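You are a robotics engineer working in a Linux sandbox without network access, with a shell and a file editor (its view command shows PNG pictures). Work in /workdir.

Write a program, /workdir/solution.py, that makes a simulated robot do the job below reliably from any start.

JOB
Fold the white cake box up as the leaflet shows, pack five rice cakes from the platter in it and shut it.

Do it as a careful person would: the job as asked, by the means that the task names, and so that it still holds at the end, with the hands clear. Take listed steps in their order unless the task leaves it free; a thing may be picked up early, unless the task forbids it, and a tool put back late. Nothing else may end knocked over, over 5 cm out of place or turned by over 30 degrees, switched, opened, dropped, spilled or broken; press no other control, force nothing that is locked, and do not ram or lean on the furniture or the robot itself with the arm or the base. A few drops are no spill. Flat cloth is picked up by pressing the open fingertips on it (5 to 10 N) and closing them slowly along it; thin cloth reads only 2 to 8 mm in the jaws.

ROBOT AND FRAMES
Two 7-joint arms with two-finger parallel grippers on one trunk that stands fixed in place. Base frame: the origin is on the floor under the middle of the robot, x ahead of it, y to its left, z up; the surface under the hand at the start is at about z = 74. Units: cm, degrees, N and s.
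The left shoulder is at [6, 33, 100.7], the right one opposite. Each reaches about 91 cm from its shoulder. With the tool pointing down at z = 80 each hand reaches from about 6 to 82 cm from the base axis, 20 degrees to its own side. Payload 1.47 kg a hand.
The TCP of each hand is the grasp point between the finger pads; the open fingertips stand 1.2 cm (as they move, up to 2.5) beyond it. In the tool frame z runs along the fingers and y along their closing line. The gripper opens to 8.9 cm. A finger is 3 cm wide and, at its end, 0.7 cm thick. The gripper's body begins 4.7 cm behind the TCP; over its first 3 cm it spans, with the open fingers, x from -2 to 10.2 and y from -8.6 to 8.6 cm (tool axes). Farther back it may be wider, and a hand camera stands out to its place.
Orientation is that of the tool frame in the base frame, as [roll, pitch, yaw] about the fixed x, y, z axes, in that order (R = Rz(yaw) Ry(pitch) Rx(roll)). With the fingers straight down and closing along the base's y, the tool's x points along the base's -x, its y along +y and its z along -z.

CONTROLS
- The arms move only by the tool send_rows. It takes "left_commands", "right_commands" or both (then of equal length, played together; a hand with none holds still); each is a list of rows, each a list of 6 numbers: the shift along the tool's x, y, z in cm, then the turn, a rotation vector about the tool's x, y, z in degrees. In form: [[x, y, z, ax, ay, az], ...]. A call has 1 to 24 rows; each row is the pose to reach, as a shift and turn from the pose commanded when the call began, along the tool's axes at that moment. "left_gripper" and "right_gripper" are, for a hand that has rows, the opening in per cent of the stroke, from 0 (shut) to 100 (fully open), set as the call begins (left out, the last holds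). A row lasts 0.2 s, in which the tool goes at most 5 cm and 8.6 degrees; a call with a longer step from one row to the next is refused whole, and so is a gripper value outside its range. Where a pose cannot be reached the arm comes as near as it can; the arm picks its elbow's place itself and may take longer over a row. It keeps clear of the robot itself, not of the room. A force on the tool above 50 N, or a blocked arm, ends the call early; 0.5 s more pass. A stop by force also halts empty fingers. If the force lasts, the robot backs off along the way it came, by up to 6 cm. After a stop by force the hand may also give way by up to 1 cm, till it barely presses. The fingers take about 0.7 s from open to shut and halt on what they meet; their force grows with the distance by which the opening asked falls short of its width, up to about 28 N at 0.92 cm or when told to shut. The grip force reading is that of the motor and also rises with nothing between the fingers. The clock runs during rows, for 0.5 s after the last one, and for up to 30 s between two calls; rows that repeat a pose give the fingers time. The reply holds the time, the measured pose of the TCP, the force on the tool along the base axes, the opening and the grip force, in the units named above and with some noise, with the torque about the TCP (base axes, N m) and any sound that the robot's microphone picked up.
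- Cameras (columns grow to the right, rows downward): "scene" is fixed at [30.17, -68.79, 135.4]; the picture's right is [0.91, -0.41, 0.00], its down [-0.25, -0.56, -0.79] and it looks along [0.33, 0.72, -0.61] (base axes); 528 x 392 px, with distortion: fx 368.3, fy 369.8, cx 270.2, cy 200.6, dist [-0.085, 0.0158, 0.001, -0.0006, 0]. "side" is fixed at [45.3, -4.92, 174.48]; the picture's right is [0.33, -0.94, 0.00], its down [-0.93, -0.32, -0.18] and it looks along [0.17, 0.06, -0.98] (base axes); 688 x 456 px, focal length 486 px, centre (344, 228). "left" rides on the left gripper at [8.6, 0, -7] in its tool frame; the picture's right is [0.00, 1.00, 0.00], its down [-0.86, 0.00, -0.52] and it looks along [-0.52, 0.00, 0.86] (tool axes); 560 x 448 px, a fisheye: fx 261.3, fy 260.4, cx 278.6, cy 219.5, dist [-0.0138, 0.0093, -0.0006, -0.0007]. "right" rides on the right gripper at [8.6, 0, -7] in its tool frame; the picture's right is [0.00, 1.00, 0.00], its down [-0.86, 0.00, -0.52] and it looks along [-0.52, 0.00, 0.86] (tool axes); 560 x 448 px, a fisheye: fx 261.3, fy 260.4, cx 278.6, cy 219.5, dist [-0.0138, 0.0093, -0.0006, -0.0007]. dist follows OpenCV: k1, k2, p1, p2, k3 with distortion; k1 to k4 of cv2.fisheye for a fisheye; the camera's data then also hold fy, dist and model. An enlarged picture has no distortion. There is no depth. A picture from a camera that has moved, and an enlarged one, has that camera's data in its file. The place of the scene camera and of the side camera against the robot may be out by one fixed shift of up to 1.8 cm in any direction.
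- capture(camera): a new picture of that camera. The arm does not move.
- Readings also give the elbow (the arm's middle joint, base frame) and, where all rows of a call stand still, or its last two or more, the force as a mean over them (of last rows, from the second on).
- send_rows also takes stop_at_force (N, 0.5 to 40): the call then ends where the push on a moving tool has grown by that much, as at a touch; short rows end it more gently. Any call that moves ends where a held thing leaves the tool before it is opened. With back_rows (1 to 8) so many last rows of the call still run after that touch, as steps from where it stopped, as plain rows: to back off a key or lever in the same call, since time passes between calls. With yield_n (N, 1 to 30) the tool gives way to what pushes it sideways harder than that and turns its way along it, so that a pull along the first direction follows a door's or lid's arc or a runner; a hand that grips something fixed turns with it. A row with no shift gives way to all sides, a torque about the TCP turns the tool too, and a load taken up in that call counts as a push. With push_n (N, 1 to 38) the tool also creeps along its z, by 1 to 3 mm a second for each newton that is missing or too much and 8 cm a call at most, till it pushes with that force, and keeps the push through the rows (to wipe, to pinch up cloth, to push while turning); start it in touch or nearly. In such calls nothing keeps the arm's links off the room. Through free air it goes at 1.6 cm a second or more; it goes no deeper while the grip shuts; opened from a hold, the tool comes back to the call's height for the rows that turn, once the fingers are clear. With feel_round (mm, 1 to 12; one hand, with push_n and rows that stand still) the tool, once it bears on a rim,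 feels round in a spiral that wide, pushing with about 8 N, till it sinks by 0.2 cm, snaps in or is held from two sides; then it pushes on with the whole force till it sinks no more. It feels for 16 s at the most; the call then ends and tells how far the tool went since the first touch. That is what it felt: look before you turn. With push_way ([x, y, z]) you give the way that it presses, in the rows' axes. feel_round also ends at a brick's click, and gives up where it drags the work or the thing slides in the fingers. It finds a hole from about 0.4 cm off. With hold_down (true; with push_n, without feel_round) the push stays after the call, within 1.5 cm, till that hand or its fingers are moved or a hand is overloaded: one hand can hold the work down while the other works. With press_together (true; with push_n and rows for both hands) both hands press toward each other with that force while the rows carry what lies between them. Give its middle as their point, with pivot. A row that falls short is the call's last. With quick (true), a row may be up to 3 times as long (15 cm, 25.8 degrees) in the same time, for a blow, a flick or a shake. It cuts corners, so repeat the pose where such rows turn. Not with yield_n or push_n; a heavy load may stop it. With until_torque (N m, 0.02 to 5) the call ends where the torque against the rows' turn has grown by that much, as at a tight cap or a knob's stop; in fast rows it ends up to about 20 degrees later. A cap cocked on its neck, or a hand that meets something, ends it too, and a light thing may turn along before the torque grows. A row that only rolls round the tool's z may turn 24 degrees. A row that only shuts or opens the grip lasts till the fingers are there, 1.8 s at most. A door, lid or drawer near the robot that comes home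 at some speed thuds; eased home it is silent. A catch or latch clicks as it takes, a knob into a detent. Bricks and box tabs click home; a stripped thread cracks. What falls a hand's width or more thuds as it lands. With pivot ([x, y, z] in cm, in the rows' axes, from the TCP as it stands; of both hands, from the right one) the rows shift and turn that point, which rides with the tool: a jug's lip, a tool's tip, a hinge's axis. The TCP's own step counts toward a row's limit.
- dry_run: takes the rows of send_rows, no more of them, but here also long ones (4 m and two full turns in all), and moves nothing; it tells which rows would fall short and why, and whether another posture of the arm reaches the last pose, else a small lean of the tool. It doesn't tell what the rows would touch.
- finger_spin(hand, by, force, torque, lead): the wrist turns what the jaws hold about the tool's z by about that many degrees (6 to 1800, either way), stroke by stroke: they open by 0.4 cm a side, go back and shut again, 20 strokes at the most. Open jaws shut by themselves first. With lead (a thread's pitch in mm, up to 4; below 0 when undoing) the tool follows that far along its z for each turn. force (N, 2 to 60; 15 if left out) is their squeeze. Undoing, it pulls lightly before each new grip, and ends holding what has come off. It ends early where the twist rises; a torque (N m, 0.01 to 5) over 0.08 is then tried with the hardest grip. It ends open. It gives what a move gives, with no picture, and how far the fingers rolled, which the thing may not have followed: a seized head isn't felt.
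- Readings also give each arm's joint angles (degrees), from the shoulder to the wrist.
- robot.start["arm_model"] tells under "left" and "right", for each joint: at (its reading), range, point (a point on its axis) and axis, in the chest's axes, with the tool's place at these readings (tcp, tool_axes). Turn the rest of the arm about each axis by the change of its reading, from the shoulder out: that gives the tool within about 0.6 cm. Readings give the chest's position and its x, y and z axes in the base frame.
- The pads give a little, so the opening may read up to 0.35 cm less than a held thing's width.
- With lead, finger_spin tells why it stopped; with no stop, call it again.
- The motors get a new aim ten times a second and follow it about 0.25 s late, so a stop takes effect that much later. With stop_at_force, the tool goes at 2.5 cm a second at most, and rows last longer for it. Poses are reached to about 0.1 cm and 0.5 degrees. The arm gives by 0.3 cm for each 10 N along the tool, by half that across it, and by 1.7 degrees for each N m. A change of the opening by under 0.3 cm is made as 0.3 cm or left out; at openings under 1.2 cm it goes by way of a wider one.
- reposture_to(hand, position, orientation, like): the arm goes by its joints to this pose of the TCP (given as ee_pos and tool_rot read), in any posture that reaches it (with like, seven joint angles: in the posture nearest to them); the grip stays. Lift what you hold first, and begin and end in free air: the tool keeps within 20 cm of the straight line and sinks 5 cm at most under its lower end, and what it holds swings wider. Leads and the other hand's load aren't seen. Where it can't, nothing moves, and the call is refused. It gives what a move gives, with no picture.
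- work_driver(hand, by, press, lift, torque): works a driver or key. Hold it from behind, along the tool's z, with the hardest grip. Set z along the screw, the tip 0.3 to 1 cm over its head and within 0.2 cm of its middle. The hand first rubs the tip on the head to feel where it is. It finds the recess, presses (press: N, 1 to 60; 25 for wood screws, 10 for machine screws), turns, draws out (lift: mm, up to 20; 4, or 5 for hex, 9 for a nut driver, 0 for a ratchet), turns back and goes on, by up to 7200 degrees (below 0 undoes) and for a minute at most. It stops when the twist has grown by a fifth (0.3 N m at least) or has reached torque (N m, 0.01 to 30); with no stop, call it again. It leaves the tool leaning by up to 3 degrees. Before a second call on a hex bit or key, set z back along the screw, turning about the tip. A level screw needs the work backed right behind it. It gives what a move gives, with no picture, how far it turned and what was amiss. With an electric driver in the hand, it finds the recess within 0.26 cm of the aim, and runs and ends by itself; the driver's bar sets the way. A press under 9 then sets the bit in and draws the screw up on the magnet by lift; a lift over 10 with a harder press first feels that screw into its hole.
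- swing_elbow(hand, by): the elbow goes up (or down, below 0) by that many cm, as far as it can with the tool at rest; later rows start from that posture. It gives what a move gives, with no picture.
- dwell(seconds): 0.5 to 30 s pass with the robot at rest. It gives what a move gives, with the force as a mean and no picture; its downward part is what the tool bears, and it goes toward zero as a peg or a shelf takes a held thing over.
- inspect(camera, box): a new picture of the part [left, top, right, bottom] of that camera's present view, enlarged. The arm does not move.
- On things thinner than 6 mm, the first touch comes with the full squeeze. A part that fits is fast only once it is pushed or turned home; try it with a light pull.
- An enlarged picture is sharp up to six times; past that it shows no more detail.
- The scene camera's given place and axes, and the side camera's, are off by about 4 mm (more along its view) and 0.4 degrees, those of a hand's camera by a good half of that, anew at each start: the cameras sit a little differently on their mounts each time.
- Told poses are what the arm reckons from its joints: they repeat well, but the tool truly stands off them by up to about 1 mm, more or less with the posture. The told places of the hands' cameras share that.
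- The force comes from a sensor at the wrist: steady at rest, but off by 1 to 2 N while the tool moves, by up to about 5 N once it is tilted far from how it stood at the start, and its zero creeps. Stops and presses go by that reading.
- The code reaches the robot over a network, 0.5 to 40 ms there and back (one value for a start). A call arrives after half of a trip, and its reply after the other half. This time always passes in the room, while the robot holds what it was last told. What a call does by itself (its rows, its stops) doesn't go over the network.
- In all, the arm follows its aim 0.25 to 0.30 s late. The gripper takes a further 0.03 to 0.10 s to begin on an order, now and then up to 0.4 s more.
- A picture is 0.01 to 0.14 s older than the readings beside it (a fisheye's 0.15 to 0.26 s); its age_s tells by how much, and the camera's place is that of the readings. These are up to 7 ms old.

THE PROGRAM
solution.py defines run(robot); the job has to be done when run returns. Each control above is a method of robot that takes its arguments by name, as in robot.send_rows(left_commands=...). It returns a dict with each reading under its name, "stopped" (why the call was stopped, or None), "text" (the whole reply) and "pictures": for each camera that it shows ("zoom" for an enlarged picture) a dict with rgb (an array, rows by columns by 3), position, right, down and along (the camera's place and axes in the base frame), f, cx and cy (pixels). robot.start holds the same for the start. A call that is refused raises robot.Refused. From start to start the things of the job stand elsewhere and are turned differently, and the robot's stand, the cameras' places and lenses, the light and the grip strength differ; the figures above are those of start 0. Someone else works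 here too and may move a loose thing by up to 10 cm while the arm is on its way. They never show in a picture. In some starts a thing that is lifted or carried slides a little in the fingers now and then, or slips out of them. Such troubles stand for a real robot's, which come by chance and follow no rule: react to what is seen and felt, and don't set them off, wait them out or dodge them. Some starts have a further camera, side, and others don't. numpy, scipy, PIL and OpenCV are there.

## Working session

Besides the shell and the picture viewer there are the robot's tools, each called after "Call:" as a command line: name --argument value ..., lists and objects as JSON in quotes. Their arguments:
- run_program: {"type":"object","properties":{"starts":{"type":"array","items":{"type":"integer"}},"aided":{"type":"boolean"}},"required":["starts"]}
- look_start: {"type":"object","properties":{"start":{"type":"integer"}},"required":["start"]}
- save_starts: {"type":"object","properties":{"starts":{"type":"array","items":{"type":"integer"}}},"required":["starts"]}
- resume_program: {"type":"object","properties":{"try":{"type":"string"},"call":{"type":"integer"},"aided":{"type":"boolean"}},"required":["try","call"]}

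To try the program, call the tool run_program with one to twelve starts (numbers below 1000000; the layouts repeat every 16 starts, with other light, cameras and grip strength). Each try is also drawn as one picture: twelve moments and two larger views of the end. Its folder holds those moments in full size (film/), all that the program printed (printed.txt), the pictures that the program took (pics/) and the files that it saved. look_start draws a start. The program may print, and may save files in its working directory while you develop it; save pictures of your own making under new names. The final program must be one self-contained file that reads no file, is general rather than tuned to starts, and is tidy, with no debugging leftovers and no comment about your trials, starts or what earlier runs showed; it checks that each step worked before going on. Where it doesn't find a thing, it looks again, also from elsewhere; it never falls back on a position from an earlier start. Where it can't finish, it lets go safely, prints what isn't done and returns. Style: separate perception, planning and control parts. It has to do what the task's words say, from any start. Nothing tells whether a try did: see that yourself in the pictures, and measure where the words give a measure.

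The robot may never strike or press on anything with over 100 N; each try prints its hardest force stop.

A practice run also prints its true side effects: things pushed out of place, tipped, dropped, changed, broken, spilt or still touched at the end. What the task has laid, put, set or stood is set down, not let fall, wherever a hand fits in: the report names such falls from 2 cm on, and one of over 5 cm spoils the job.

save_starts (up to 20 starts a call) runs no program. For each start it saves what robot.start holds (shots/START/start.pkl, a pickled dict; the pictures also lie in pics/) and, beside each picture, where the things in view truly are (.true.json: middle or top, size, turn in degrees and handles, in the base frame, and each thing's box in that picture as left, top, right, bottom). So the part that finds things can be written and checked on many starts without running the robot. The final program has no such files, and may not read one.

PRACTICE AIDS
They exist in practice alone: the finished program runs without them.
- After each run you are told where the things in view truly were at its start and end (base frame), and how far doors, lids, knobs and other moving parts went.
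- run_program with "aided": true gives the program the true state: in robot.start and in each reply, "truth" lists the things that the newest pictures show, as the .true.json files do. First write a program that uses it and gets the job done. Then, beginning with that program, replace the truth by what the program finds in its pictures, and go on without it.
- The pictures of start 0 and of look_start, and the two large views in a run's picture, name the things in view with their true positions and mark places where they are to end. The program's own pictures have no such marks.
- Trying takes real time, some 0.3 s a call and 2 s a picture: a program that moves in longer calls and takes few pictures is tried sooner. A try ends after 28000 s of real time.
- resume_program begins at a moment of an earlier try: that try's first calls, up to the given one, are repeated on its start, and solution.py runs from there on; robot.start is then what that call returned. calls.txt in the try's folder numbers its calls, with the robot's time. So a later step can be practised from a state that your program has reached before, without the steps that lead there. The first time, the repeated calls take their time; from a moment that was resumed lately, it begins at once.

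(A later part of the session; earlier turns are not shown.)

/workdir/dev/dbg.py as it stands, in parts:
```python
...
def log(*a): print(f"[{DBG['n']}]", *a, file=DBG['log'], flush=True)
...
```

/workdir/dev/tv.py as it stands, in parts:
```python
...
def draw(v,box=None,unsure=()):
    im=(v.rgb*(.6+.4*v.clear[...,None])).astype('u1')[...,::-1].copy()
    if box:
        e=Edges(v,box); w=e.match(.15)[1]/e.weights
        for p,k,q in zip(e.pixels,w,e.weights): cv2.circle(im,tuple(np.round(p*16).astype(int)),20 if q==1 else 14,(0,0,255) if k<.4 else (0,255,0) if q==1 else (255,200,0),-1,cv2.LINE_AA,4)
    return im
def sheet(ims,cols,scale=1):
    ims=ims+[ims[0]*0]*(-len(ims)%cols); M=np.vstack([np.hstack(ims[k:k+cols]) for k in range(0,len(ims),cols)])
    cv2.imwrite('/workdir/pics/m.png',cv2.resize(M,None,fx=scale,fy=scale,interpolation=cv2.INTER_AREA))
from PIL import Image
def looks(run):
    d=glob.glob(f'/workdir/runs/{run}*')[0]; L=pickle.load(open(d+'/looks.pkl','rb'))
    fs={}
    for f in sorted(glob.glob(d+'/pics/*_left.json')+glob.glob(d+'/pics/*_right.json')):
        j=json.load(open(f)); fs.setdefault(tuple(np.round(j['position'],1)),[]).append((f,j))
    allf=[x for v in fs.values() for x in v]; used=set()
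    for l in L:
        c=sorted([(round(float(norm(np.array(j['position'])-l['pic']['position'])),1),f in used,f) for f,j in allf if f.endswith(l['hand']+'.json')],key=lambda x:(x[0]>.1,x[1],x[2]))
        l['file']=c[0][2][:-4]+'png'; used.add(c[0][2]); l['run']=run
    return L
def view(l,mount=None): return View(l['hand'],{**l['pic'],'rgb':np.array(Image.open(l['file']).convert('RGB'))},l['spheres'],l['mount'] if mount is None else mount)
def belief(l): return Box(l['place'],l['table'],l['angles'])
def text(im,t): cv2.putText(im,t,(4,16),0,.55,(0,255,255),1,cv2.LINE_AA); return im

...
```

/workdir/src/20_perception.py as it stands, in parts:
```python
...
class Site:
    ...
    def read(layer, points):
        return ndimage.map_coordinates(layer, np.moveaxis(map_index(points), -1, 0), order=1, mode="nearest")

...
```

Call:
run_program --starts '[7,0]' --aided true

```text
start 7: the program ran to its end; ended at 1220 s after 628 calls; force stops 0; side effects: cake broken; cake broken; cake broken; picture: runs/055_start7/film.png
truly, at the start (base frame, cm): white cake box middle [56.7, -8.0, 74.1], turned -169.0 degrees; rice cake middle [51.6, 15.8, 76.1], turned -143.0 degrees; white cake box inside top [56.7, -8.1, 74.3], turned -169.0 degrees; rice cake middle [47.1, 22.6, 76.1], turned 150.0 degrees; rice cake middle [52.2, 28.9, 76.1], turned 83.0 degrees; rice cake middle [59.8, 26.1, 76.1], turned 16.0 degrees; rice cake middle [59.4, 18.0, 76.1], turned -76.0 degrees; platter middle [54.0, 22.3, 74.5], turned -164.0 degrees; white cake box right side middle [45.8, -10.0, 74.1], turned to -0.0 degrees (shut 90.0, open 0.0); white cake box right front ear middle [43.8, 0.6, 74.1], turned to -0.0 degrees (shut 90.0, open 0.0); white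 cake box inner wall middle [53.7, 7.8, 74.1], turned to -0.0 degrees (shut 90.0, open 0.0); white cake box right back ear middle [47.8, -20.3, 74.1], turned to 0.0 degrees (shut 90.0, open 0.0); white cake box wall top middle [54.2, 5.1, 74.1], turned to -0.0 degrees (shut 90.0, open 0.0); white cake box front wall middle [54.7, 2.4, 74.1], turned to -0.0 degrees (shut 90.0, open 0.0); white cake box back wall middle [58.6, -18.4, 74.1], turned to -0.0 degrees (shut 90.0, open 0.0); white cake box right lid wing middle [50.7, -30.4, 74.1], turned to 0.0 degrees (shut 90.0, open 0.0)
truly, at the end (base frame, cm): white cake box middle [47.0, -2.8, 74.1], turned 165.0 degrees; rice cake middle [50.0, -8.2, 75.4], turned 150.0 degrees; white cake box inside top [47.0, -3.0, 74.3], turned 165.0 degrees; rice cake middle [42.3, -6.1, 75.4], turned -147.0 degrees; rice cake middle [52.1, -1.7, 75.4], turned 67.0 degrees; rice cake middle [43.7, 0.5, 75.4], turned -77.0 degrees; rice cake middle [46.8, -3.9, 75.4], turned 16.0 degrees; white cake box lid flap middle [42.7, -18.9, 92.7], turned to 73.2 degrees (shut 90.0, open 0.0); white cake box left lid wing middle [51.5, -17.7, 85.6], turned to 90.5 degrees (shut 90.0, open 0.0); white cake box lid middle [43.2, -17.1, 84.5], turned to 19.2 degrees (shut 90.0, open 0.0); white cake box right lid wing middle [35.6, -13.5, 85.6], turned to 88.4 degrees (shut 90.0, open 0.0); white cake box left back ear middle [50.8, -12.0, 76.6], turned to 87.4 degrees (shut 90.0, open 0.0); platter middle [54.1, 22.3, 74.5], turned -164.0 degrees; white cake box back wall middle [44.5, -12.3, 75.9], turned to 45.5 degrees (shut 90.0, open 0.0); white cake box wall top middle [49.1, 4.8, 78.9], turned to 91.5 degrees (shut 90.0, open 0.0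); white cake box left side middle [55.4, -5.0, 76.6], turned to 89.3 degrees (shut 90.0, open 0.0)
truly, parts that move: white cake box right side turns from 90 (shut) to 0 (open) degrees: -0 at the start, -0 to 140.4 on the way, 90 at the end; white cake box right front ear turns from 90 (shut) to 0 (open) degrees: -0 at the start, -12.3 to 147.3 on the way, 89.6 at the end; white cake box inner wall turns from 90 (shut) to 0 (open) degrees: -0 at the start, -0 to 109.7 on the way, 87.7 at the end; white cake box right back ear turns from 90 (shut) to 0 (open) degrees: 0 at the start, -12.3 to 148.5 on the way, 88.3 at the end; white cake box wall top turns from 90 (shut) to 0 (open) degrees: -0 at the start, -0.1 to 97.5 on the way, 91.5 at the end; white cake box front wall turns from 90 (shut) to 0 (open) degrees: -0 at the start, -0 to 91.2 on the way, 89.4 at the end; white cake box back wall turns from 90 (shut) to 0 (open) degrees: -0 at the start, -0.1 to 90.5 on the way, 45.5 at the end; white cake box right lid wing turns from 90 (shut) to 0 (open) degrees: 0 at the start, 0 to 149.1 on the way, 88.4 at the end
fold up side wall 2: the edge slipped off the finger
fold in the right wing: something has moved
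fold in the left wing: the edge slipped off the finger
lift the lid: something has moved
shut the lid: the box isn't seen
shut the lid: the state of the box isn't seen
shut the lid: the state of the box isn't seen
shut the lid: the state of the box isn't seen
shut the lid: the state of the box isn't seen
FAILED 18 shut the lid
calls 628 real 727 s clicks 2 front=89 top=92 inner=88 back=46 lid=19 flap=73 s+=90 w+=88 e++=88 e+-=90 s-=89 w-=90 e-+=87 e--=90

start 0: the program ran to its end; ended at 456 s after 239 calls; force stops 0; side effects: cake box lid is still touched; picture: runs/055_start0/film.png
truly, at the start (base frame, cm): white cake box middle [65.1, -12.0, 74.1], turned 126.0 degrees; rice cake middle [62.5, 15.6, 76.1], turned -145.0 degrees; white cake box inside top [64.9, -12.1, 74.3], turned 126.0 degrees; rice cake middle [70.6, 16.1, 76.1], turned -78.0 degrees; rice cake middle [59.5, 23.1, 76.1], turned 148.0 degrees; rice cake middle [72.6, 24.0, 76.1], turned -11.0 degrees; rice cake middle [65.8, 28.3, 76.1], turned 56.0 degrees; white cake box right back ear middle [50.0, -9.3, 74.1], turned to 0.0 degrees (shut 90.0, open 0.0); white cake box right lid wing middle [42.2, -16.2, 74.1], turned to 0.0 degrees (shut 90.0, open 0.0); white cake box back wall middle [56.5, -18.2, 74.1], turned to -0.0 degrees (shut 90.0, open 0.0); white cake box right side middle [58.6, -3.1, 74.1], turned to -0.0 degrees (shut 90.0, open 0.0); white cake box lid middle [48.3, -24.1, 74.1], turned to 0.0 degrees (shut 90.0, open 0.0); platter middle [66.2, 21.4, 74.5], turned -32.0 degrees; white cake box lid flap middle [40.6, -29.8, 74.1], turned to 0.0 degrees (shut 90.0, open 0.0); white cake box left back ear middle [63.0, -27.1, 74.1], turned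 to 0.0 degrees (shut 90.0, open 0.0); white cake box right front ear middle [67.3, 3.2, 74.1], turned to -0.0 degrees (shut 90.0, open 0.0)
truly, at the end (base frame, cm): white cake box middle [50.7, -12.6, 74.2], turned 166.0 degrees; rice cake middle [62.5, 15.6, 76.1], turned -145.0 degrees; rice cake middle [70.6, 16.1, 76.1], turned -78.0 degrees; rice cake middle [59.5, 23.1, 76.1], turned 148.0 degrees; rice cake middle [72.6, 24.0, 76.1], turned -11.0 degrees; rice cake middle [65.8, 28.3, 76.1], turned 56.0 degrees; white cake box lid middle [45.5, -32.6, 74.1], turned to 0.1 degrees (shut 90.0, open 0.0); white cake box left lid wing middle [55.2, -35.4, 74.1], turned to 0.3 degrees (shut 90.0, open 0.0); white cake box right lid wing middle [36.8, -30.6, 75.8], turned to 67.3 degrees (shut 90.0, open 0.0); white cake box lid flap middle [43.1, -41.9, 74.1], turned to 0.2 degrees (shut 90.0, open 0.0); white cake box back wall middle [48.0, -22.8, 74.1], turned to -0.1 degrees (shut 90.0, open 0.0); white cake box left back ear middle [54.5, -21.8, 76.6], turned to 87.1 degrees (shut 90.0, open 0.0); white cake box right back ear middle [42.9, -18.7, 76.6], turned to 88.7 degrees (shut 90.0, open 0.0); white cake box right side middle [42.2, -10.4, 76.6], turned to 88.7 degrees (shut 90.0, open 0.0); white cake box left side middle [59.1, -14.8, 76.6], turned to 88.7 degrees (shut 90.0, open 0.0); white cake box right front ear middle [47.0, -3.6, 76.6], turned to 89.6 degrees (shut 90.0, open 0.0)
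truly, parts that move: white cake box right back ear turns from 90 (shut) to 0 (open) degrees: 0 at the start, -12.3 to 149.4 on the way, 88.7 at the end; white cake box right lid wing turns from 90 (shut) to 0 (open) degrees: 0 at the start, 0 to 129.1 on the way, 67.3 at the end; white cake box back wall turns from 90 (shut) to 0 (open) degrees: -0 at the start, -0.1 to 0.3 on the way, -0.1 at the end; white cake box right side turns from 90 (shut) to 0 (open) degrees: -0 at the start, -0 to 140.4 on the way, 88.7 at the end; white cake box lid turns from 90 (shut) to 0 (open) degrees: 0 at the start, -0.2 to 0.1 on the way, 0.1 at the end; white cake box lid flap turns from 90 (shut) to 0 (open) degrees: 0 at the start, 0 to 0.2 on the way, 0.2 at the end; white cake box left back ear turns from 90 (shut) to 0 (open) degrees: 0 at the start, -11.7 to 146.8 on the way, 87.1 at the end; white cake box right front ear turns from 90 (shut) to 0 (open) degrees: -0 at the start, -12.3 to 147.7 on the way, 89.6 at the end
fold in the right wing: something has moved
fold in the right wing: a pose is out of reach
fold in the right wing: a pose is out of reach
fold in the right wing: a pose is out of reach
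fold in the right wing: a pose is out of reach
fold in the right wing: a pose is out of reach
FAILED 8 fold in the right wing
away: a pose is out of reach
away: a pose is out of reach
away: a pose is out of reach
away: a pose is out of reach
away: a pose is out of reach
away: a pose is out of reach
calls 239 real 271 s clicks 2 front=90 top=81 inner=98 s+=89 w+=67 e++=89 e+-=90 s-=89 e-+=87 e--=90
```

```bash
cd /workdir; cat > dev/sum.sh <<'E'
#!/bin/bash
# short summary of the last N runs
for d in $(ls -d runs/* | tail -${1:-1}); do echo "## $d"; grep -E "SETBACK|REFUSED|Error|passed its limit|=== step" $d/log.txt | cut -c1-150 | awk '/=== step/{s=$4; next} {print "st" s, $0}' | head -${2:-14}; done
E
chmod +x dev/sum.sh; dev/sum.sh 2
```

```text
## runs/055_start0
st8 [202] SETBACK something has moved 
st8 [228] SETBACK a pose is out of reach 
st8 [230] SETBACK a pose is out of reach 
st8 [231] SETBACK a pose is out of reach 
st8 [232] SETBACK a pose is out of reach 
st8 [233] SETBACK a pose is out of reach 
st8 [234] SETBACK a pose is out of reach 
st8 [235] SETBACK a pose is out of reach 
st8 [236] SETBACK a pose is out of reach 
st8 [237] SETBACK a pose is out of reach 
st8 [238] SETBACK a pose is out of reach 
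st8 [239] SETBACK a pose is out of reach 
## runs/055_start7
st2 [72] SETBACK the edge slipped off the finger 
st8 [252] SETBACK something has moved 
st9 [311] SETBACK the edge slipped off the finger 
st11 [368] SETBACK something has moved 
st18 [575] SETBACK the box isn't seen ['0.49/32', '0.50/30', '0.50/30']
st18 [580] SETBACK the box isn't seen ['0.49/35', '0.49/35', '0.49/35']
st18 [584] SETBACK the box isn't seen ['0.42/55', '0.29/30', '0.32/33', '0.36/35']
st18 [589] SETBACK the box isn't seen ['0.45/13', '0.13/1', '0.13/1', '0.14/2', '0.28/5', '0.33/5', '0.29/5']
st18 [589] SETBACK the state of the box isn't seen 
st18 [591] SETBACK the box isn't seen ['0.37/5', '0.13/1', '0.11/2', '0.13/2', '0.31/5', '0.30/4']
st18 [596] SETBACK the box isn't seen ['0.39/44', '0.28/30', '0.32/32', '0.35/33']
st18 [601] SETBACK the box isn't seen ['0.39/5', '0.13/7', '0.13/7', '0.31/5', '0.29/5']
st18 [601] SETBACK the state of the box isn't seen 
st18 [603] SETBACK the box isn't seen ['0.39/6', '0.13/9', '0.13/10', '0.29/5', '0.28/5']
```

```bash
cd /workdir; awk '/=== step 13/,/=== step 16/' runs/055_start7/log.txt | grep -v -E "travel|route|look|=== done" | cut -c1-190 | head -60
```

```text
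[410] === step 13 pack cake 1
[414]   cakes left [51.6 15.6] [59.4 17.8] [47.2 22.4] [59.8 25.9] [52.3 28.7] err 0.2 0.2 0.2 0.2 0.2
[416]   cakes left [52.2 28.6] [47.2 22.4] [51.6 15.7] [59.7 25.9] [58.5 18. ] err 0.3 0.2 0.1 0.2 0.9
[417]     take_cake<pack_cake l p[  7.89 -24.7   11.13] F[-0.5 -0.4  0.4] w6.53/0.0  
[418]     take_cake<pack_cake l p[  7.82 -24.71   4.08] F[-0.1  0.1  0.1] w6.53/0.1  
[419]     grip<take_cake l p[  7.81 -24.72   4.09] F[-0.2  0.   0. ] w4.32/0.2  
[420]     grip<take_cake l p[  7.82 -24.71   4.06] F[-0.   0.1 -0.2] w4.0/0.7  !! stopped in row 3 (left hand): the held thing left the tool; the commanded pose is now the measured one
[421]     grip<take_cake l p[  7.83 -24.6    4.07] F[-0.3 -0.2 -0.3] w4.0/1.7  
[422]     grip<take_cake l p[  7.81 -24.65   4.13] F[-0.3 -0.3  0.8] w3.76/6.4  !! stopped in row 3 (left hand): the held thing left the tool; the commanded pose is now the measured one
[423]     grip<take_cake l p[  7.81 -24.67   4.05] F[-0.1 -0.1  0.9] w3.76/6.1  !! stopped in row 1 (left hand): the held thing left the tool; the commanded pose is now the measured one
[424]     grip<take_cake l p[  7.8  -24.67   4.1 ] F[-0.2 -0.3  0.2] w3.72/4.8  !! stopped in row 1 (left hand): the held thing left the tool; the commanded pose is now the measured one
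[425]     grip<take_cake l p[  7.8  -24.67   4.1 ] F[-0.  -0.2  0.3] w3.64/2.6  
[426]     grip<take_cake l p[  7.81 -24.61   4.11] F[-0.4 -0.1  0.1] w3.45/5.4  !! stopped in row 3 (left hand): the held thing left the tool; the commanded pose is now the measured one
[427]     grip<take_cake l p[  7.82 -24.6    4.11] F[-0.5 -0.2  0.1] w3.35/2.9  
[428]     pack_cake<_run_code l p[  7.82 -24.68   7.41] F[-0.2 -0.5 -0.5] w3.35/2.8  
[429]     pack_cake<_run_code l p[-4.23  3.68  9.22] F[-0.4 -0.1 -0.4] w3.35/3.1  
[432]     set_down<pack_cake l p[-4.23  3.68  3.35] F[-0.3 -0.1  0.1] w3.35/2.5  !! stopped in row 16 (left hand): the force on the tool changed by as much as was asked; the commanded pose n
[433]     grip<set_down l p[-4.23  3.68  3.35] F[-0.3 -0.2  0. ] w5.16/0.1 e-+=85 
[434]     withdraw<set_down l p[-4.25  3.72 12.36] F[-0.2 -0.3 -0.1] w5.2/0.0  
[437]   cakes left [59.3 17.4] [51.6 15.3] [51.  -8.9] [52.2 27.8] [59.6 25.1] err 0.6 0.5 0.1 1.1 1.0
[437] === step 14 pack cake 2
[439]   cakes left [51.1 -8.9] [59.5 17.8] [59.8 25.9] [51.7 15.6] [52.3 28.7] err 0.2 0.2 0.2 0.2 0.2
[441]   cakes left [52.3 28.5] [51.6 15.7] [59.7 25.8] [59.4 17.8] [51.1 -8.4] err 0.5 0.1 0.3 0.2 0.4
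[442]     take_cake<pack_cake l p[  2.16 -19.84  11.13] F[-0.2 -0.2  0.3] w6.47/0.0  
[443]     take_cake<pack_cake l p[  2.18 -19.84   4.08] F[-0.3 -0.4  0. ] w6.47/0.1  
[444]     grip<take_cake l p[  2.22 -19.83   4.13] F[-0.1 -0.   0.4] w4.28/0.1  
[445]     grip<take_cake l p[  2.24 -19.8    4.16] F[ 0.1 -0.1  0.1] w4.2/0.3  !! stopped in row 3 (left hand): the held thing left the tool; the commanded pose is now the measured one
[446]     grip<take_cake l p[  2.21 -19.8    4.18] F[ 0.7 -0.1  2.5] w4.0/2.6  
[447]     grip<take_cake l p[  2.2 -19.8   4.1] F[-0.5 -0.2  0.3] w3.87/0.9  !! stopped in row 3 (left hand): the held thing left the tool; the commanded pose is now the measured one
[448]     grip<take_cake l p[  2.22 -19.81   4.1 ] F[-0.1 -0.5  0.1] w3.76/3.3  
[449]     pack_cake<_run_code l p[  2.23 -19.81   7.47] F[-0.  -0.3 -0.4] w3.72/1.7  
[450]     pack_cake<_run_code l p[3.68 3.69 9.36] F[ 0.2 -0.3 -0.2] w3.72/2.1  
[453]     set_down<pack_cake l p[3.69 3.72 3.33] F[ 0.1 -0.3  0.1] w3.72/2.1  
[454]     grip<set_down l p[3.69 3.72 3.33] F[-0.1 -0.3 -0.1] w5.16/0.0 e++=86 
[455]     withdraw<set_down l p[ 1.7   3.74 12.13] F[ 0.  -0.7 -0.1] w5.16/0.0  
[458]   cakes left [43.5 -6.6] [52.2 27.9] [51.1 -8.9] [59.2 17.3] [59.6 25.1] err 0.1 1.0 0.1 0.7 1.0
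[458] === step 15 pack cake 3
[460]   cakes left [51.1 -8.7] [59.5 17.8] [59.8 25.9] [52.3 28.7] [43.8 -6.2] err 0.1 0.2 0.2 0.2 0.4
[462]   cakes left [59.4 17.9] [59.8 26. ] [52.2 28.8] [44.1 -5.4] err 0.1 0.2 0.1 1.3
[463]     take_cake<pack_cake l p[  5.32 -32.46  11.06] F[-0.2 -0.3  0.1] w6.47/0.1  
[464]     take_cake<pack_cake l p[  5.33 -32.42   4.11] F[-0.1 -0.1 -0.1] w6.44/0.2  
[465]     grip<take_cake l p[  5.34 -32.42   4.1 ] F[-0.1 -0.1 -0.2] w4.28/0.3  
[466]     grip<take_cake l p[  5.32 -32.42   4.06] F[ 0.1 -0.3  0.3] w4.04/0.9  !! stopped in row 3 (left hand): the held thing left the tool; the commanded pose is now the measured one
[467]     grip<take_cake l p[  5.43 -32.44   4.05] F[-0.1 -0.3  0. ] w4.04/1.8  
[468]     grip<take_cake l p[  5.34 -32.44   4.14] F[-0.1 -0.6  0.3] w3.68/4.0  !! stopped in row 3 (left hand): the held thing left the tool; the commanded pose is now the measured one
[469]     grip<take_cake l p[  5.34 -32.43   4.15] F[-0.1 -0.7  0.7] w3.64/2.6  
[470]     grip<take_cake l p[  5.46 -32.43   4.11] F[-0.4 -0.2  0.2] w3.52/5.1  !! stopped in row 3 (left hand): the held thing left the tool; the commanded pose is now the measured one
[471]     grip<take_cake l p[  5.36 -32.42   4.09] F[ 0.  -0.4 -0.1] w3.41/2.7  
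[472]     pack_cake<_run_code l p[  5.37 -32.48   7.35] F[ 0.2 -0.4 -0.1] w3.41/2.1  
[473]     pack_cake<_run_code l p[-4.34 -2.7   9.24] F[0. 0. 0.] w3.41/1.6  
[476]     set_down<pack_cake l p[-4.36 -2.67  3.37] F[-0.9  0.5  2.2] w3.41/2.4  !! stopped in row 16 (left hand): the held thing left the tool; the commanded pose is now the measured one
[477]     set_down<pack_cake l p[-4.32 -2.69  3.36] F[-0.1 -0.2  2.5] w3.41/3.2  
[478]     grip<set_down l p[-4.29 -2.71  3.3 ] F[-0.4 -0.7  0.5] w5.16/0.0  
[479]     withdraw<set_down l p[-4.3  -2.69 12.28] F[0.1 0.  0.1] w5.16/0.1  
[482]   cakes left [43.5 -6.7] [59.3 17.2] [51.1 -9. ] [53.2 -2.7] [59.7 25. ] err 0.2 0.8 0.2 0.2 1.1
[482] === step 16 pack cake 4
```

```bash
cd /workdir; awk '/=== step 8/,0' runs/055_start0/log.txt | cut -c1-250 | head -42
```

```text
[197] === step 8 fold in the right wing
[197]   route gap 4.0 [('left', 15), ('right', 10)]
[198]     travel<go_to l p[ 8.9   0.01 11.38] F[ 0.3 -0.4  0.2] w4.01/0.1  
[200]     travel<go_to r p[-1.82 30.15 25.95] F[-0.1 -0.1  0.3] w0.0/23.0  
[202]   look moved 6.13 0.79/76 [ 50.11 -12.56 164.7 ] err [-0.1 -0.1 -0.3] true [50.2, -12.5, 74.1] 165.0 tilt 0
[202] SETBACK something has moved 
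[203]     grip<release r p[-1.89 30.07 25.93] F[0.  0.  0.2] w3.0/0.1  
[205]   look moved 4.10 0.77/81 [ 50.12 -12.56 164.71] err [-0.1 -0.1 -0.3] true [50.2, -12.5, 74.1] 165.0 tilt 0
[205]   team left ('wing', 1) -0.9
[205]   route gap 3.6 [('left', 24), ('right', 13)]
[207]     travel<go_to l p[10.62 22.05 10.09] F[ 0.  -0.5 -0.1] w6.0/0.0  
[208]     travel<go_to l p[10.61 22.05 10.12] F[ 0.  -0.5 -0.2] w6.0/0.0  
[209]     travel<go_to r p[-6.67 20.07  9.83] F[-0.3 -0.1  0.3] w0.0/22.3  
[211]   look moved 0.09 0.63/18 [ 50.07 -12.48 164.7 ] err [-0.1  0.  -0.3] true [50.2, -12.5, 74.1] 165.0 tilt 0
[212]     descend<engage r p[-6.74 20.16  9.84] F[-0.1  0.1  0.2] w0.0/22.6  
[213]     feel<descend r p[-4.41 22.45  3.55] F[-0.2  0.   0.2] w0.0/23.0  
[214]     press<engage r p[-4.41 22.42  3.  ] F[10.9  3.8 31.5] w0.0/22.4  
[216]   look moved 0.14 0.66/15 [ 49.96 -12.47 164.85] err [-0.2  0.  -0.2] true [50.2, -12.5, 74.2] 165.0 tilt 0
[217]     descend<engage l p[10.77 22.   10.19] F[-0.1 -0.4  0.1] w6.0/0.0  
[218]     feel<descend l p[10.19 21.98  3.24] F[ 0.  -0.5  0.2] w6.0/0.1  
[219]     lift_edge<fold_by_edge l p[10.09 21.99  2.35] F[-0.1 -0.5  0.7] w6.0/0.3  
[220]     lift_edge<fold_by_edge l p[10.1  21.98  2.35] F[-0.9 -0.   2. ] w6.0/0.1  
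[221]     lift_edge<fold_by_edge l p[10.14 21.98  2.33] F[-0.5 -0.3  2.5] w6.0/0.0  
[222]     lift_edge<fold_by_edge l p[ 8.76 22.13  2.25] F[ 8.2 -3.4  5.9] w6.19/5.1  
[223]     lift_edge<fold_by_edge l p[ 8.45 22.24  2.2 ] F[12.8 -3.4  6.2] w6.29/7.3  
[224]     lift_edge<fold_by_edge l p[ 8.32 22.27  2.18] F[13.7 -3.5  6. ] w6.29/7.8  
[225]     lift_edge<fold_by_edge l p[ 6.96 22.23  5.13] F[ 9.4 -0.4  3. ] w6.19/5.1 w+=47 
[226]     fold_by_edge<fold_wing l p[10.01 22.    2.59] F[ 0.1 -0.2  0.3] w6.04/0.0 w+=20 
[227]     fold_by_edge<fold_wing l p[ 6.26 22.13  4.54] F[ 5.  -0.1  2.7] w6.16/3.4 w+=72 
[228]     fold_by_edge<fold_wing l p[ 4.97 21.93  5.11] F[ 1.6 -0.2  4.7] w2.49/0.7 w+=129 !! left hand out of reach, approached as far as the arm can: row 13 (row 13: the arm is stretched; short by 0.6 cm and 0.0 degrees)
[228] SETBACK a pose is out of reach 
[229]     grip<release l p[ 4.98 21.93  5.32] F[ 1.8 -1.   2.4] w3.04/1.4 w+=123 
[230]     withdraw<release l p[ 5.23 21.83  7.77] F[-0.2 -0.5 -0.1] w3.0/0.1 w+=67 !! left hand out of reach, approached as far as the arm can: row 2 (row 2: the arm would meet the other arm; short by 0.4 cm and 0.0 degrees)
[230] SETBACK a pose is out of reach 
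[231]     withdraw<release l p[ 5.24 21.84  7.95] F[-0.1 -0.3 -0.1] w3.0/0.1  !! left hand out of reach, approached as far as the arm can: row 1 (row 1: the arm would meet the other arm; short by 1.3 cm and 0.0 degrees)
[231] SETBACK a pose is out of reach 
[232]     withdraw<release l p[ 5.25 21.83  7.92] F[-0.  -0.3 -0.1] w3.0/0.0  !! left hand out of reach, approached as far as the arm can: row 1 (row 1: the arm would meet the other arm; short by 1.5 cm and 0.0 degrees)
[232] SETBACK a pose is out of reach 
[233]     withdraw<release l p[ 5.25 21.84  7.93] F[-0.1 -0.3 -0.1] w3.0/0.0  !! left hand out of reach, approached as far as the arm can: row 1 (row 1: the arm would meet the other arm; short by 1.5 cm and 0.0 degrees)
[233] SETBACK a pose is out of reach 
[234]     withdraw<release l p[ 5.25 21.83  7.93] F[-0.1 -0.2 -0.1] w3.0/0.0  !! left hand out of reach, approached as far as the arm can: row 1 (row 1: the arm would meet the other arm; short by 1.5 cm and 0.0 degrees)
[234] SETBACK a pose is out of reach 
```

```bash
cd /workdir; awk '/=== step 18/,0' runs/055_start7/log.txt | grep -v -E "travel|route" | cut -c1-220 | head -32; awk '/=== step 16/,/=== step 18/' runs/055_start7/log.txt | grep -E "grip<take|set_down<" | cut -c1-90; grep -h -i -E "grip|w=|squeeze| w " runs/04[01]*/printed.txt | head -20 | cut -c1-160
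```

```text
[529] === step 18 shut the lid
[533]   look moved 0.29 0.78/53 [ 48.18  -3.65 163.6 ] err [ 0.1 -0.  -0.4] true [48.1, -3.6, 74.1] 164.0 tilt 0
[534]     descend<engage l p[  0.02 -11.51  14.26] F[ 0.1 -0.3 -0.4] w0.0/20.5  
[535]     feel<descend l p[ 0.08 -8.32  7.99] F[-0.2 -0.4 -0.1] w0.0/20.3  
[536]     press<engage l p[-0.02 -8.28  7.12] F[ 6.  -1.2 16.3] w0.0/19.4  
[538]   look moved 0.04 0.68/41 [ 48.16  -3.68 163.56] err [ 0.1 -0.1 -0.4] true [48.1, -3.6, 74.1] 164.0 tilt 0
[539]     descend<engage r p[ 0.08 39.47  9.04] F[-0.1 -0.1  0.4] w0.0/22.6 front=90 
[540]     feel<descend r p[ 0.08 34.15  4.58] F[0.  0.  0.5] w0.0/22.0  
[541]     shut_lid<_run_code r p[ 0.17 14.08 18.57] F[-0.2  0.6  0.5] w0.0/22.4 lid=6 
[542]     shut_lid<_run_code r p[ 0.1  10.53 16.6 ] F[-0.3  0.6  0.5] w0.0/23.0  
[543]     shut_lid<_run_code r p[0.12 7.07 8.14] F[0.5 1.5 1.6] w8.03/0.6 back=90 lid=41 e++=90 e-+=90 
[544]     shut_lid<_run_code l p[  0.01 -15.43   7.91] F[-0.1 -0.  -0.1] w0.0/20.3 back=89 lid=29 
[545]     shut_lid<_run_code r p[0.06 5.6  7.42] F[0.4 0.8 1.2] w8.03/0.3 lid=26 
[546]     shut_lid<_run_code l p[ -0.03 -10.07  14.54] F[-0.5 -0.2  0. ] w0.0/20.1  
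[547]     shut_lid<_run_code l p[ 0.01 -8.22 10.33] F[-0.5 -2.2  2.3] w0.0/20.3 back=85 lid=30 flap=127 
[548]     shut_lid<_run_code l p[ 0.06 -8.57  7.72] F[ 0.4 -2.   0.4] w0.0/19.9 r p[-0.05  5.19  7.22] F[0.5 3.3 5.6] w8.12/1.5 back=90 lid=27 flap=125 
[549]     shut_lid<_run_code l p[  0.06 -15.46   9.45] F[-0.2  0.1 -0.3] w0.0/20.0  
[550]     feel<shut_lid r p[-0.01  4.59  6.36] F[0.1 1.  5.7] w8.16/1.5 flap=73 
[551]     wait<shut_lid l p[  0.06 -15.46   9.45] F[-0.3  0.1 -0.3] w0.0/19.9 r p[0.03 4.64 6.21] F[-0.5  1.2  3.7] w8.16/0.7 lid=35 
[552]     withdraw<shut_lid l p[ -0.01 -18.01  15.85] F[-0.1 -0.3  0. ] w0.0/20.4  
[553]     withdraw<disengage r p[ 0.12  5.18 13.08] F[0.1 0.4 0.7] w8.0/0.0 back=80 lid=28 
[555]   look moved 6.78 0.23/13 0.25/13 0.54/23 0.56/20 0.54/23 0.56/20 [ 50.07   2.79 163.79] err [ 0.1 -0.1 -0.2] true [50.0, 2.9, 74.1] 164.0 tilt 0
[555]   fold back=77 lid=31 clear 26 true back=80 lid=28
[560]   look moved 0.20 0.60/39 0.58/43 0.59/42 0.58/43 0.59/42 [ 49.92   2.68 163.7 ] err [-0.1 -0.2 -0.3] true [50.0, 2.9, 74.1] 164.0 tilt 0
[561]     descend<bring_to l p[ 8.9   0.03 11.46] F[-0.   0.1 -0.1] w4.0/0.1  
[562]     feel<descend l p[ 8.95 -0.03  4.4 ] F[-0.3 -0.1 -0.1] w4.0/0.0  
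[563]     bring_to<lid_team l p[8.64 0.01 4.44] F[-0.1 -0.3  0.1] w0.29/25.2  
[564]     bring_to<lid_team l p[12.07 19.48  4.45] F[-0.7  0.1  0.5] w0.29/24.8  
[565]     bring_to<lid_team l p[9.88 6.46 4.45] F[ 0.2 -0.   0.4] w0.29/25.1  
[566]     grip<bring_to l p[ 8.65 -0.01  4.45] F[-0.1 -0.2  0.3] w4.0/0.2  
[567]     withdraw<disengage l p[ 8.65  0.02 11.43] F[-0.2 -0.4 -0.2] w4.0/0.0  
[569]   look moved 0.25 0.61/40 [ 46.76  -3.03 164.96] err [-0.2 -0.2 -0. ] true [47.0, -2.8, 74.1] 165.0 tilt 0
[489]     grip<take_cake l p[ -4.65 -24.     4.07] F[-0.1  0.1  0.5] w4.28/0.6  
[490]     grip<take_cake l p[ -4.64 -23.99   4.11] F[-0.2 -0.1  0.3] w4.2/0.1  !! stopped 
[491]     grip<take_cake l p[ -4.66 -23.99   4.15] F[0.1 0.  0.9] w3.96/2.5  
[492]     grip<take_cake l p[ -4.66 -24.07   4.11] F[-0.6 -0.2  0.1] w3.68/5.5  !! stopped
[493]     grip<take_cake l p[ -4.68 -24.06   4.1 ] F[ 0.1 -0.4  0.4] w3.8/4.6  !! stopped 
[494]     grip<take_cake l p[ -4.68 -24.06   4.1 ] F[-0.  -0.3  0.4] w3.68/2.3  
[495]     grip<take_cake l p[ -4.67 -24.05   4.04] F[-0.1 -0.2  0. ] w3.41/7.0  !! stopped
[496]     grip<take_cake l p[ -4.64 -24.05   4.07] F[ 0.2 -0.1  0.5] w3.6/7.6  !! stopped 
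[497]     grip<take_cake l p[ -4.65 -24.04   4.09] F[0.  0.  0.6] w3.35/3.2  
[502]     set_down<pack_cake l p[ 4.28 -2.72  3.35] F[-0.3 -0.4  0.6] w3.35/3.1  !! stoppe
[514]     grip<take_cake l p[ -2.78 -31.99   4.16] F[-0.4 -0.2  0.2] w4.32/0.6  
[515]     grip<take_cake l p[ -2.77 -31.98   4.11] F[-0.1 -0.   0.1] w4.2/0.1  !! stopped 
[516]     grip<take_cake l p[ -2.76 -31.97   4.01] F[-0.2 -0.4  0.2] w4.2/0.4  
[517]     grip<take_cake l p[ -2.78 -31.98   4.11] F[-0.3  0.   0.3] w3.87/1.9  !! stopped
[518]     grip<take_cake l p[ -2.78 -31.98   4.13] F[-0.3 -0.1  0.5] w3.68/2.4  
[519]     grip<take_cake l p[ -2.81 -31.97   4.14] F[0.3 0.1 2.8] w3.48/4.6  
[524]     set_down<pack_cake l p[-0.02  0.49  3.43] F[-0.   0.1  0.1] w3.48/4.7  !! stoppe
[24]  r tcp [0.   5.39 7.07] F [-0.4  1.3  2.1] T [-0.02 -0.02  0.  ] w 8.0 0.4
[26]  r tcp [0.05 5.21 6.9 ] F [0.4 1.1 2.5] T [-0.03 -0.01  0.02] w 8.0 0.5
```

```bash
cd /workdir; ls runs | grep 055; sed -i 's/def looks(run):/def looks(run):\n    run=str(run)/' dev/tv.py; cat > /tmp/a.py <<'E'
exec(open('/workdir/dev/tv.py').read())
ims=[]
for r,ns in (('055_start0',(201,202)),('055_start7',(574,575,583,584))):
  for l in looks(r):
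    if l['n'] in ns:
        v=view(l); im=draw(v,belief(l)); 
        if r=='055_start0': im[v.leaf]=(0,255,255)
        ims.append(text(im,f"{l['n']} {l['hand']}"))
sheet(ims,3,1)
E
python3 /tmp/a.py
```

```text
055_start0
055_start7
```

View /workdir/pics/m.png

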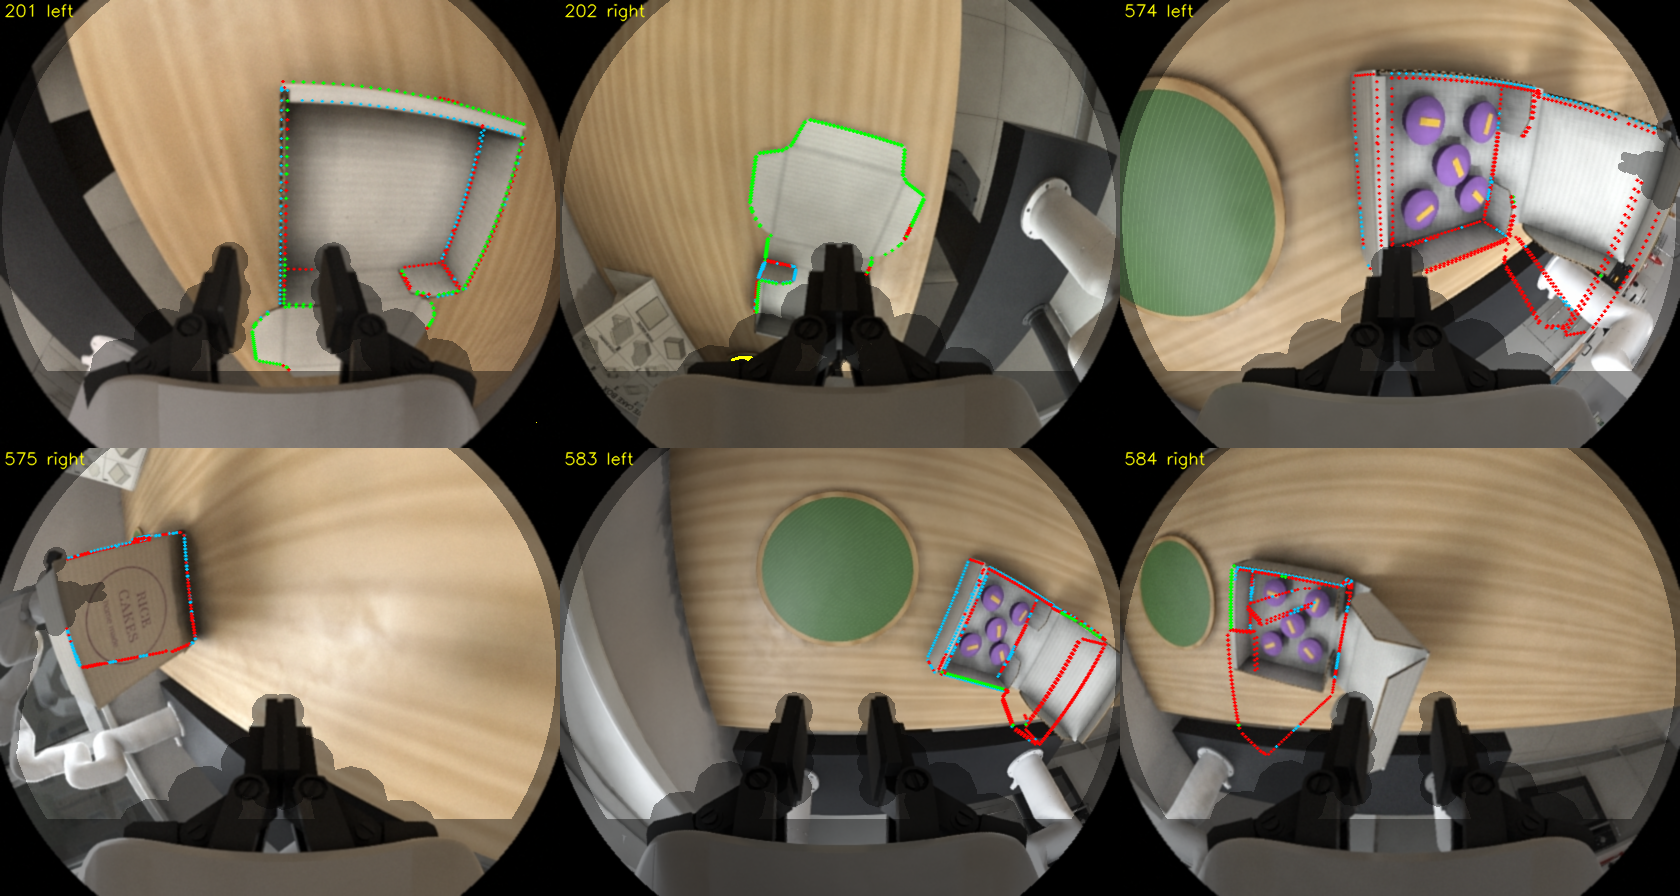

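```bash
cd /workdir; cat runs/041*/printed.txt | cut -c1-200 | head -50; sed -n '/^def run/,$p' runs/041*/solution.py | cut -c1-260
```

```text
wall top=80 inner wall=99 front wall=90 box [46.8, -3.1, 74.1] -180.0 tilt 0
[10] up [-0.2  0.8  0.4] lid flap=66 back wall=17 lid=9 left lid wing=89 right lid wing=90 box [46.9, -3.1, 74.1] -180.0 tilt 0
[12] 45 [-0.2  1.   1.9] lid flap=66 back wall=90 lid=44 left lid wing=89 right lid wing=90 box [46.9, -3.1, 74.1] -180.0 tilt 0
[18] 22 [0.  0.1 2.3] lid flap=66 back wall=90 lid=65 left lid wing=89 right lid wing=90 box [46.9, -2.4, 74.1] -180.0 tilt 0
[21] tuck [-0.4 -2.6  0.5] lid flap=102 back wall=85 lid=72 left lid wing=89 right lid wing=90 box [46.9, -2.7, 74.1] -180.0 tilt 0
[24] (20, 18, 16) [-0.4 -2.6 -0.1] lid flap=104 back wall=86 lid=77 left lid wing=89 right lid wing=90 box [46.9, -2.8, 74.1] -180.0 tilt 0
[24]  r tcp [0.   5.39 7.07] F [-0.4  1.3  2.1] T [-0.02 -0.02  0.  ] w 8.0 0.4
[26] (14, 12.5) [-0.1 -2.4 -0.5] lid flap=104 back wall=86 lid=80 left lid wing=89 right lid wing=90 box [46.9, -2.9, 74.1] -180.0 tilt 0
[26]  r tcp [0.05 5.21 6.9 ] F [0.4 1.1 2.5] T [-0.03 -0.01  0.02] w 8.0 0.5
[28] in [-0.3  0.6  1.8] lid flap=93 back wall=88 lid=79 left lid wing=89 right lid wing=89 box [46.9, -2.9, 74.1] -180.0 tilt 0
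[30] down [-0.2  0.3  2.8] lid flap=89 back wall=90 lid=92 left lid wing=89 right lid wing=89 box [46.9, -2.9, 74.1] -180.0 tilt 0
[34] free [-0.3  0.   0.4] lid flap=88 back wall=89 lid=92 left lid wing=89 right lid wing=89 box [46.9, -2.9, 74.1] -180.0 tilt 0
37 wall top=82 inner wall=97 front wall=89 left side=89 right side=89 lid flap=88 right back ear=90 left back ear=90 back wall=89 left front ear=90 lid=92 left lid wing=89 right lid wing=89 right fron
def run(robot):
    b=Bot(robot); b.A=dict(DONE); b.pic('scene'); b.boxframe(); h,o='right','left'
    b.go(grip={o:3},left=[b.cmd[o]]*3); b.pic(o); print(b.ang(*FR)); retreat(b,o)
    RL=lean(cam(-X),-Y,27); sg=np.sign(RL[:,1]@Y); G=lambda y,z:b.tip(A(0,y,z),RL,0,dy=sg*.62)
    def U(y,z,t,w=8):
        R=lean(cam(-X),Y,t); return b.tip(A(0,y,z),R,w,dy=-np.sign(R[:,1]@Y)*w/2)
    travel(b,z=12,grip={o:0},left=G(-6.72,6.1)); press(b,o,15)
    travel(b,z=22,grip={h:0},right=U(31,4,50,0))
    b.go(step=1.5,right=[U(8.15+r*cs(a)[0],r*cs(a)[1],50,0) for a,r in((12,19.5),(20,19),(30,19),(40,19),(50,19),(60,19),(70,18.5),(80,17),(88,15))]); b.pic(h); show(b,h,'up',*LD)
    L=lambda f,s,t:U(8.15-s*cs(f)[0]+.15*cs(f)[1],4.97+s*cs(f)[1]+.15*cs(f)[0],t)
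    b.go(grip={h:8},step=1,right=[L(92,10,50)]*1+[L(f,s,50) for f,s in((80,9),(70,8),(60,7.3),(45,7.1))]); b.pic(h); show(b,h,45,*LD); b.shot(c=(0,0,6),rad=16)
    b.go(left=[G(-7.5,6.6),G(-12,7)]); b.sync(o)
    def fork(f):
        s=np.interp(f,[0,15,45],[7.7,7.5,7.1]); v=A(s*cs(f)[0]+.1,1.1+s*cs(f)[1]); return L(f,s,np.degrees(np.arctan2(v[1],v[0])))
    b.go(step=.5,right=[fork(f) for f in(40,35,30,25,22)]); b.pic(h); b.pic(o); show(b,h,22,*LD); b.shot(c=(0,0,6),rad=16)
    def flap(f,th,r=2.3):
        u=15.28*cs(f)[0]+r*cs(f-th)[0]-.15*cs(f-th)[1]; return G(8.15-u,4.97+15.28*cs(f)[1]+r*cs(f-th)[1]+.15*cs(f-th)[0])
    b.go(step=.5,left=[flap(22,t) for t in(30,55,70,85,103)]); b.pic(o); show(b,o,'tuck',*LD); b.shot(c=(0,0,6),rad=16)
    for fs in((20,18,16),(14,12.5)):
        b.go(right=[fork(f) for f in fs],left=[flap(f,103) for f in fs],stop_at_force=15); b.pic(o); show(b,o,fs,*LD); b.rep(h)
    b.go(step=.5,left=[G(-9,6.6),G(-12,8)]); b.pic(o); show(b,h,'in',*LD)
    b.go(step=.4,right=[fork(f) for f in(9,6,3,0,-2)],stop_at_force=20); b.pic(o); show(b,h,'down',*LD); wait(b,10)
    retreat(b,h); b.pic(o); b.pic(h); show(b,h,'free',*LD); park(b,h); wait(b,20); b.shot(c=(0,0,6),rad=16); print(b.n,b.ang())
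```

```bash
cd /workdir; grep -l "3.95" runs/0[34]*/solution.py | head -3; f=$(grep -l "3.95" runs/0[34]*/solution.py | head -1); grep -n -B6 -A8 "3.95" $f | cut -c1-240 | head -30; head -30 $(dirname $f)/printed.txt | cut -c1-170
```

```text
runs/042_start7/solution.py
runs/043_start7/solution.py
runs/044_start7/solution.py
1372-        if seen is None or norm(seen - cake) > 2:
1373-            raise Setback("the cake has moved")
1374-        grip = self.planner.cake_grip(seen, taking)
1375-        arms.move({hand: [hover(grip)]})
1376-        if not arms.move({hand: [grip]}, 0.5, stop_at_force=5):
1377-            raise Setback("a finger met something beside the cake")
1378:        for opening in (4.3, 3.95, 3.62, 3.3):
1379-            arms.grip(hand, opening)
1380-            if opening < 3.7 and arms.squeeze(hand) > CAKE_SQUEEZE:
1381-                break
1382-        goal = self.box.pose(self.planner.cake_grip(vec(*place, CARD), placing))
1383-        arms.carrier = hand
1384-        way = self.planner.carrying(hand, self.box, grip, goal, arms.roll(hand))
1385-        arms.move({hand: way[:1]}, 1)
1386-        arms.move({hand: way + way[-1:]}, 2.5)
step 1 fold up a side wall call 33 Setback('a finger met something on its way')
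calls 33 real 34 s clicks 0 s+=17
```

```bash
cd /workdir; for r in $(grep -l -i "cake" runs/0[0-4]*/printed.txt | head -5); do echo == $r; grep -n -i -E "cake|tcp" $r | cut -c1-170 | head -24; done | head -60; grep -n -i "4\.3" dev/e*.py | cut -c1-250
```

```text
== runs/002_start0/printed.txt
1:{'stopped': None, 'text': 'clock: 0.0\nleft_ee_pos: [48.58, 30.6, 101.43]\nleft_tool_rot: [180.0, 0.1, 179.9]\nleft_wrist_force: [0.0, 0.0, 0.0]\nleft_ft_torque: [0.0, 
== runs/046_start7/printed.txt
1:step 13 pack a cake call 335 Setback('the cake has moved')
== runs/049_start7/printed.txt
1:step 13 pack a cake call 337 Setback('the cake has moved')
```

```bash
cd /workdir; grep -l -i "rice cake" runs/0[0-4]*/solution.py | head -20; for f in $(grep -l -E "grasp_force" runs/0[12]*/solution.py | head -30); do grep -l -i "cake'" $f; done | head; grep -n -i "cake" dev/e*.py | cut -c1-200 | head
```

```text
runs/038_start7/solution.py
runs/039_start7/solution.py
runs/040_start7/solution.py
runs/041_start7/solution.py
runs/042_start7/solution.py
runs/043_start7/solution.py
runs/044_start7/solution.py
runs/045_start7/solution.py
runs/046_start7/solution.py
runs/047_start7/solution.py
runs/048_start7/solution.py
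runs/049_start7/solution.py
dev/e15.py:3:    b.pic(h); cakes=[A(*c['centre']) for c in b.cakes]; pl=A(*b.T['platter']['centre'])
dev/e15.py:6:    for i,(c,sp) in enumerate(zip(cakes,spots)):
dev/e15.py:14:        b.go(step=1,left=[at(82)]); b.pic(h); print('  up',st(),[(k['centre'],k['size']) for k in b.cakes if k['centre'][2]>77])
dev/e15.py:18:    park(b,h); b.shot(c=(0,0,3),rad=15); print([k['centre'] for k in b.cakes],b.n)
```

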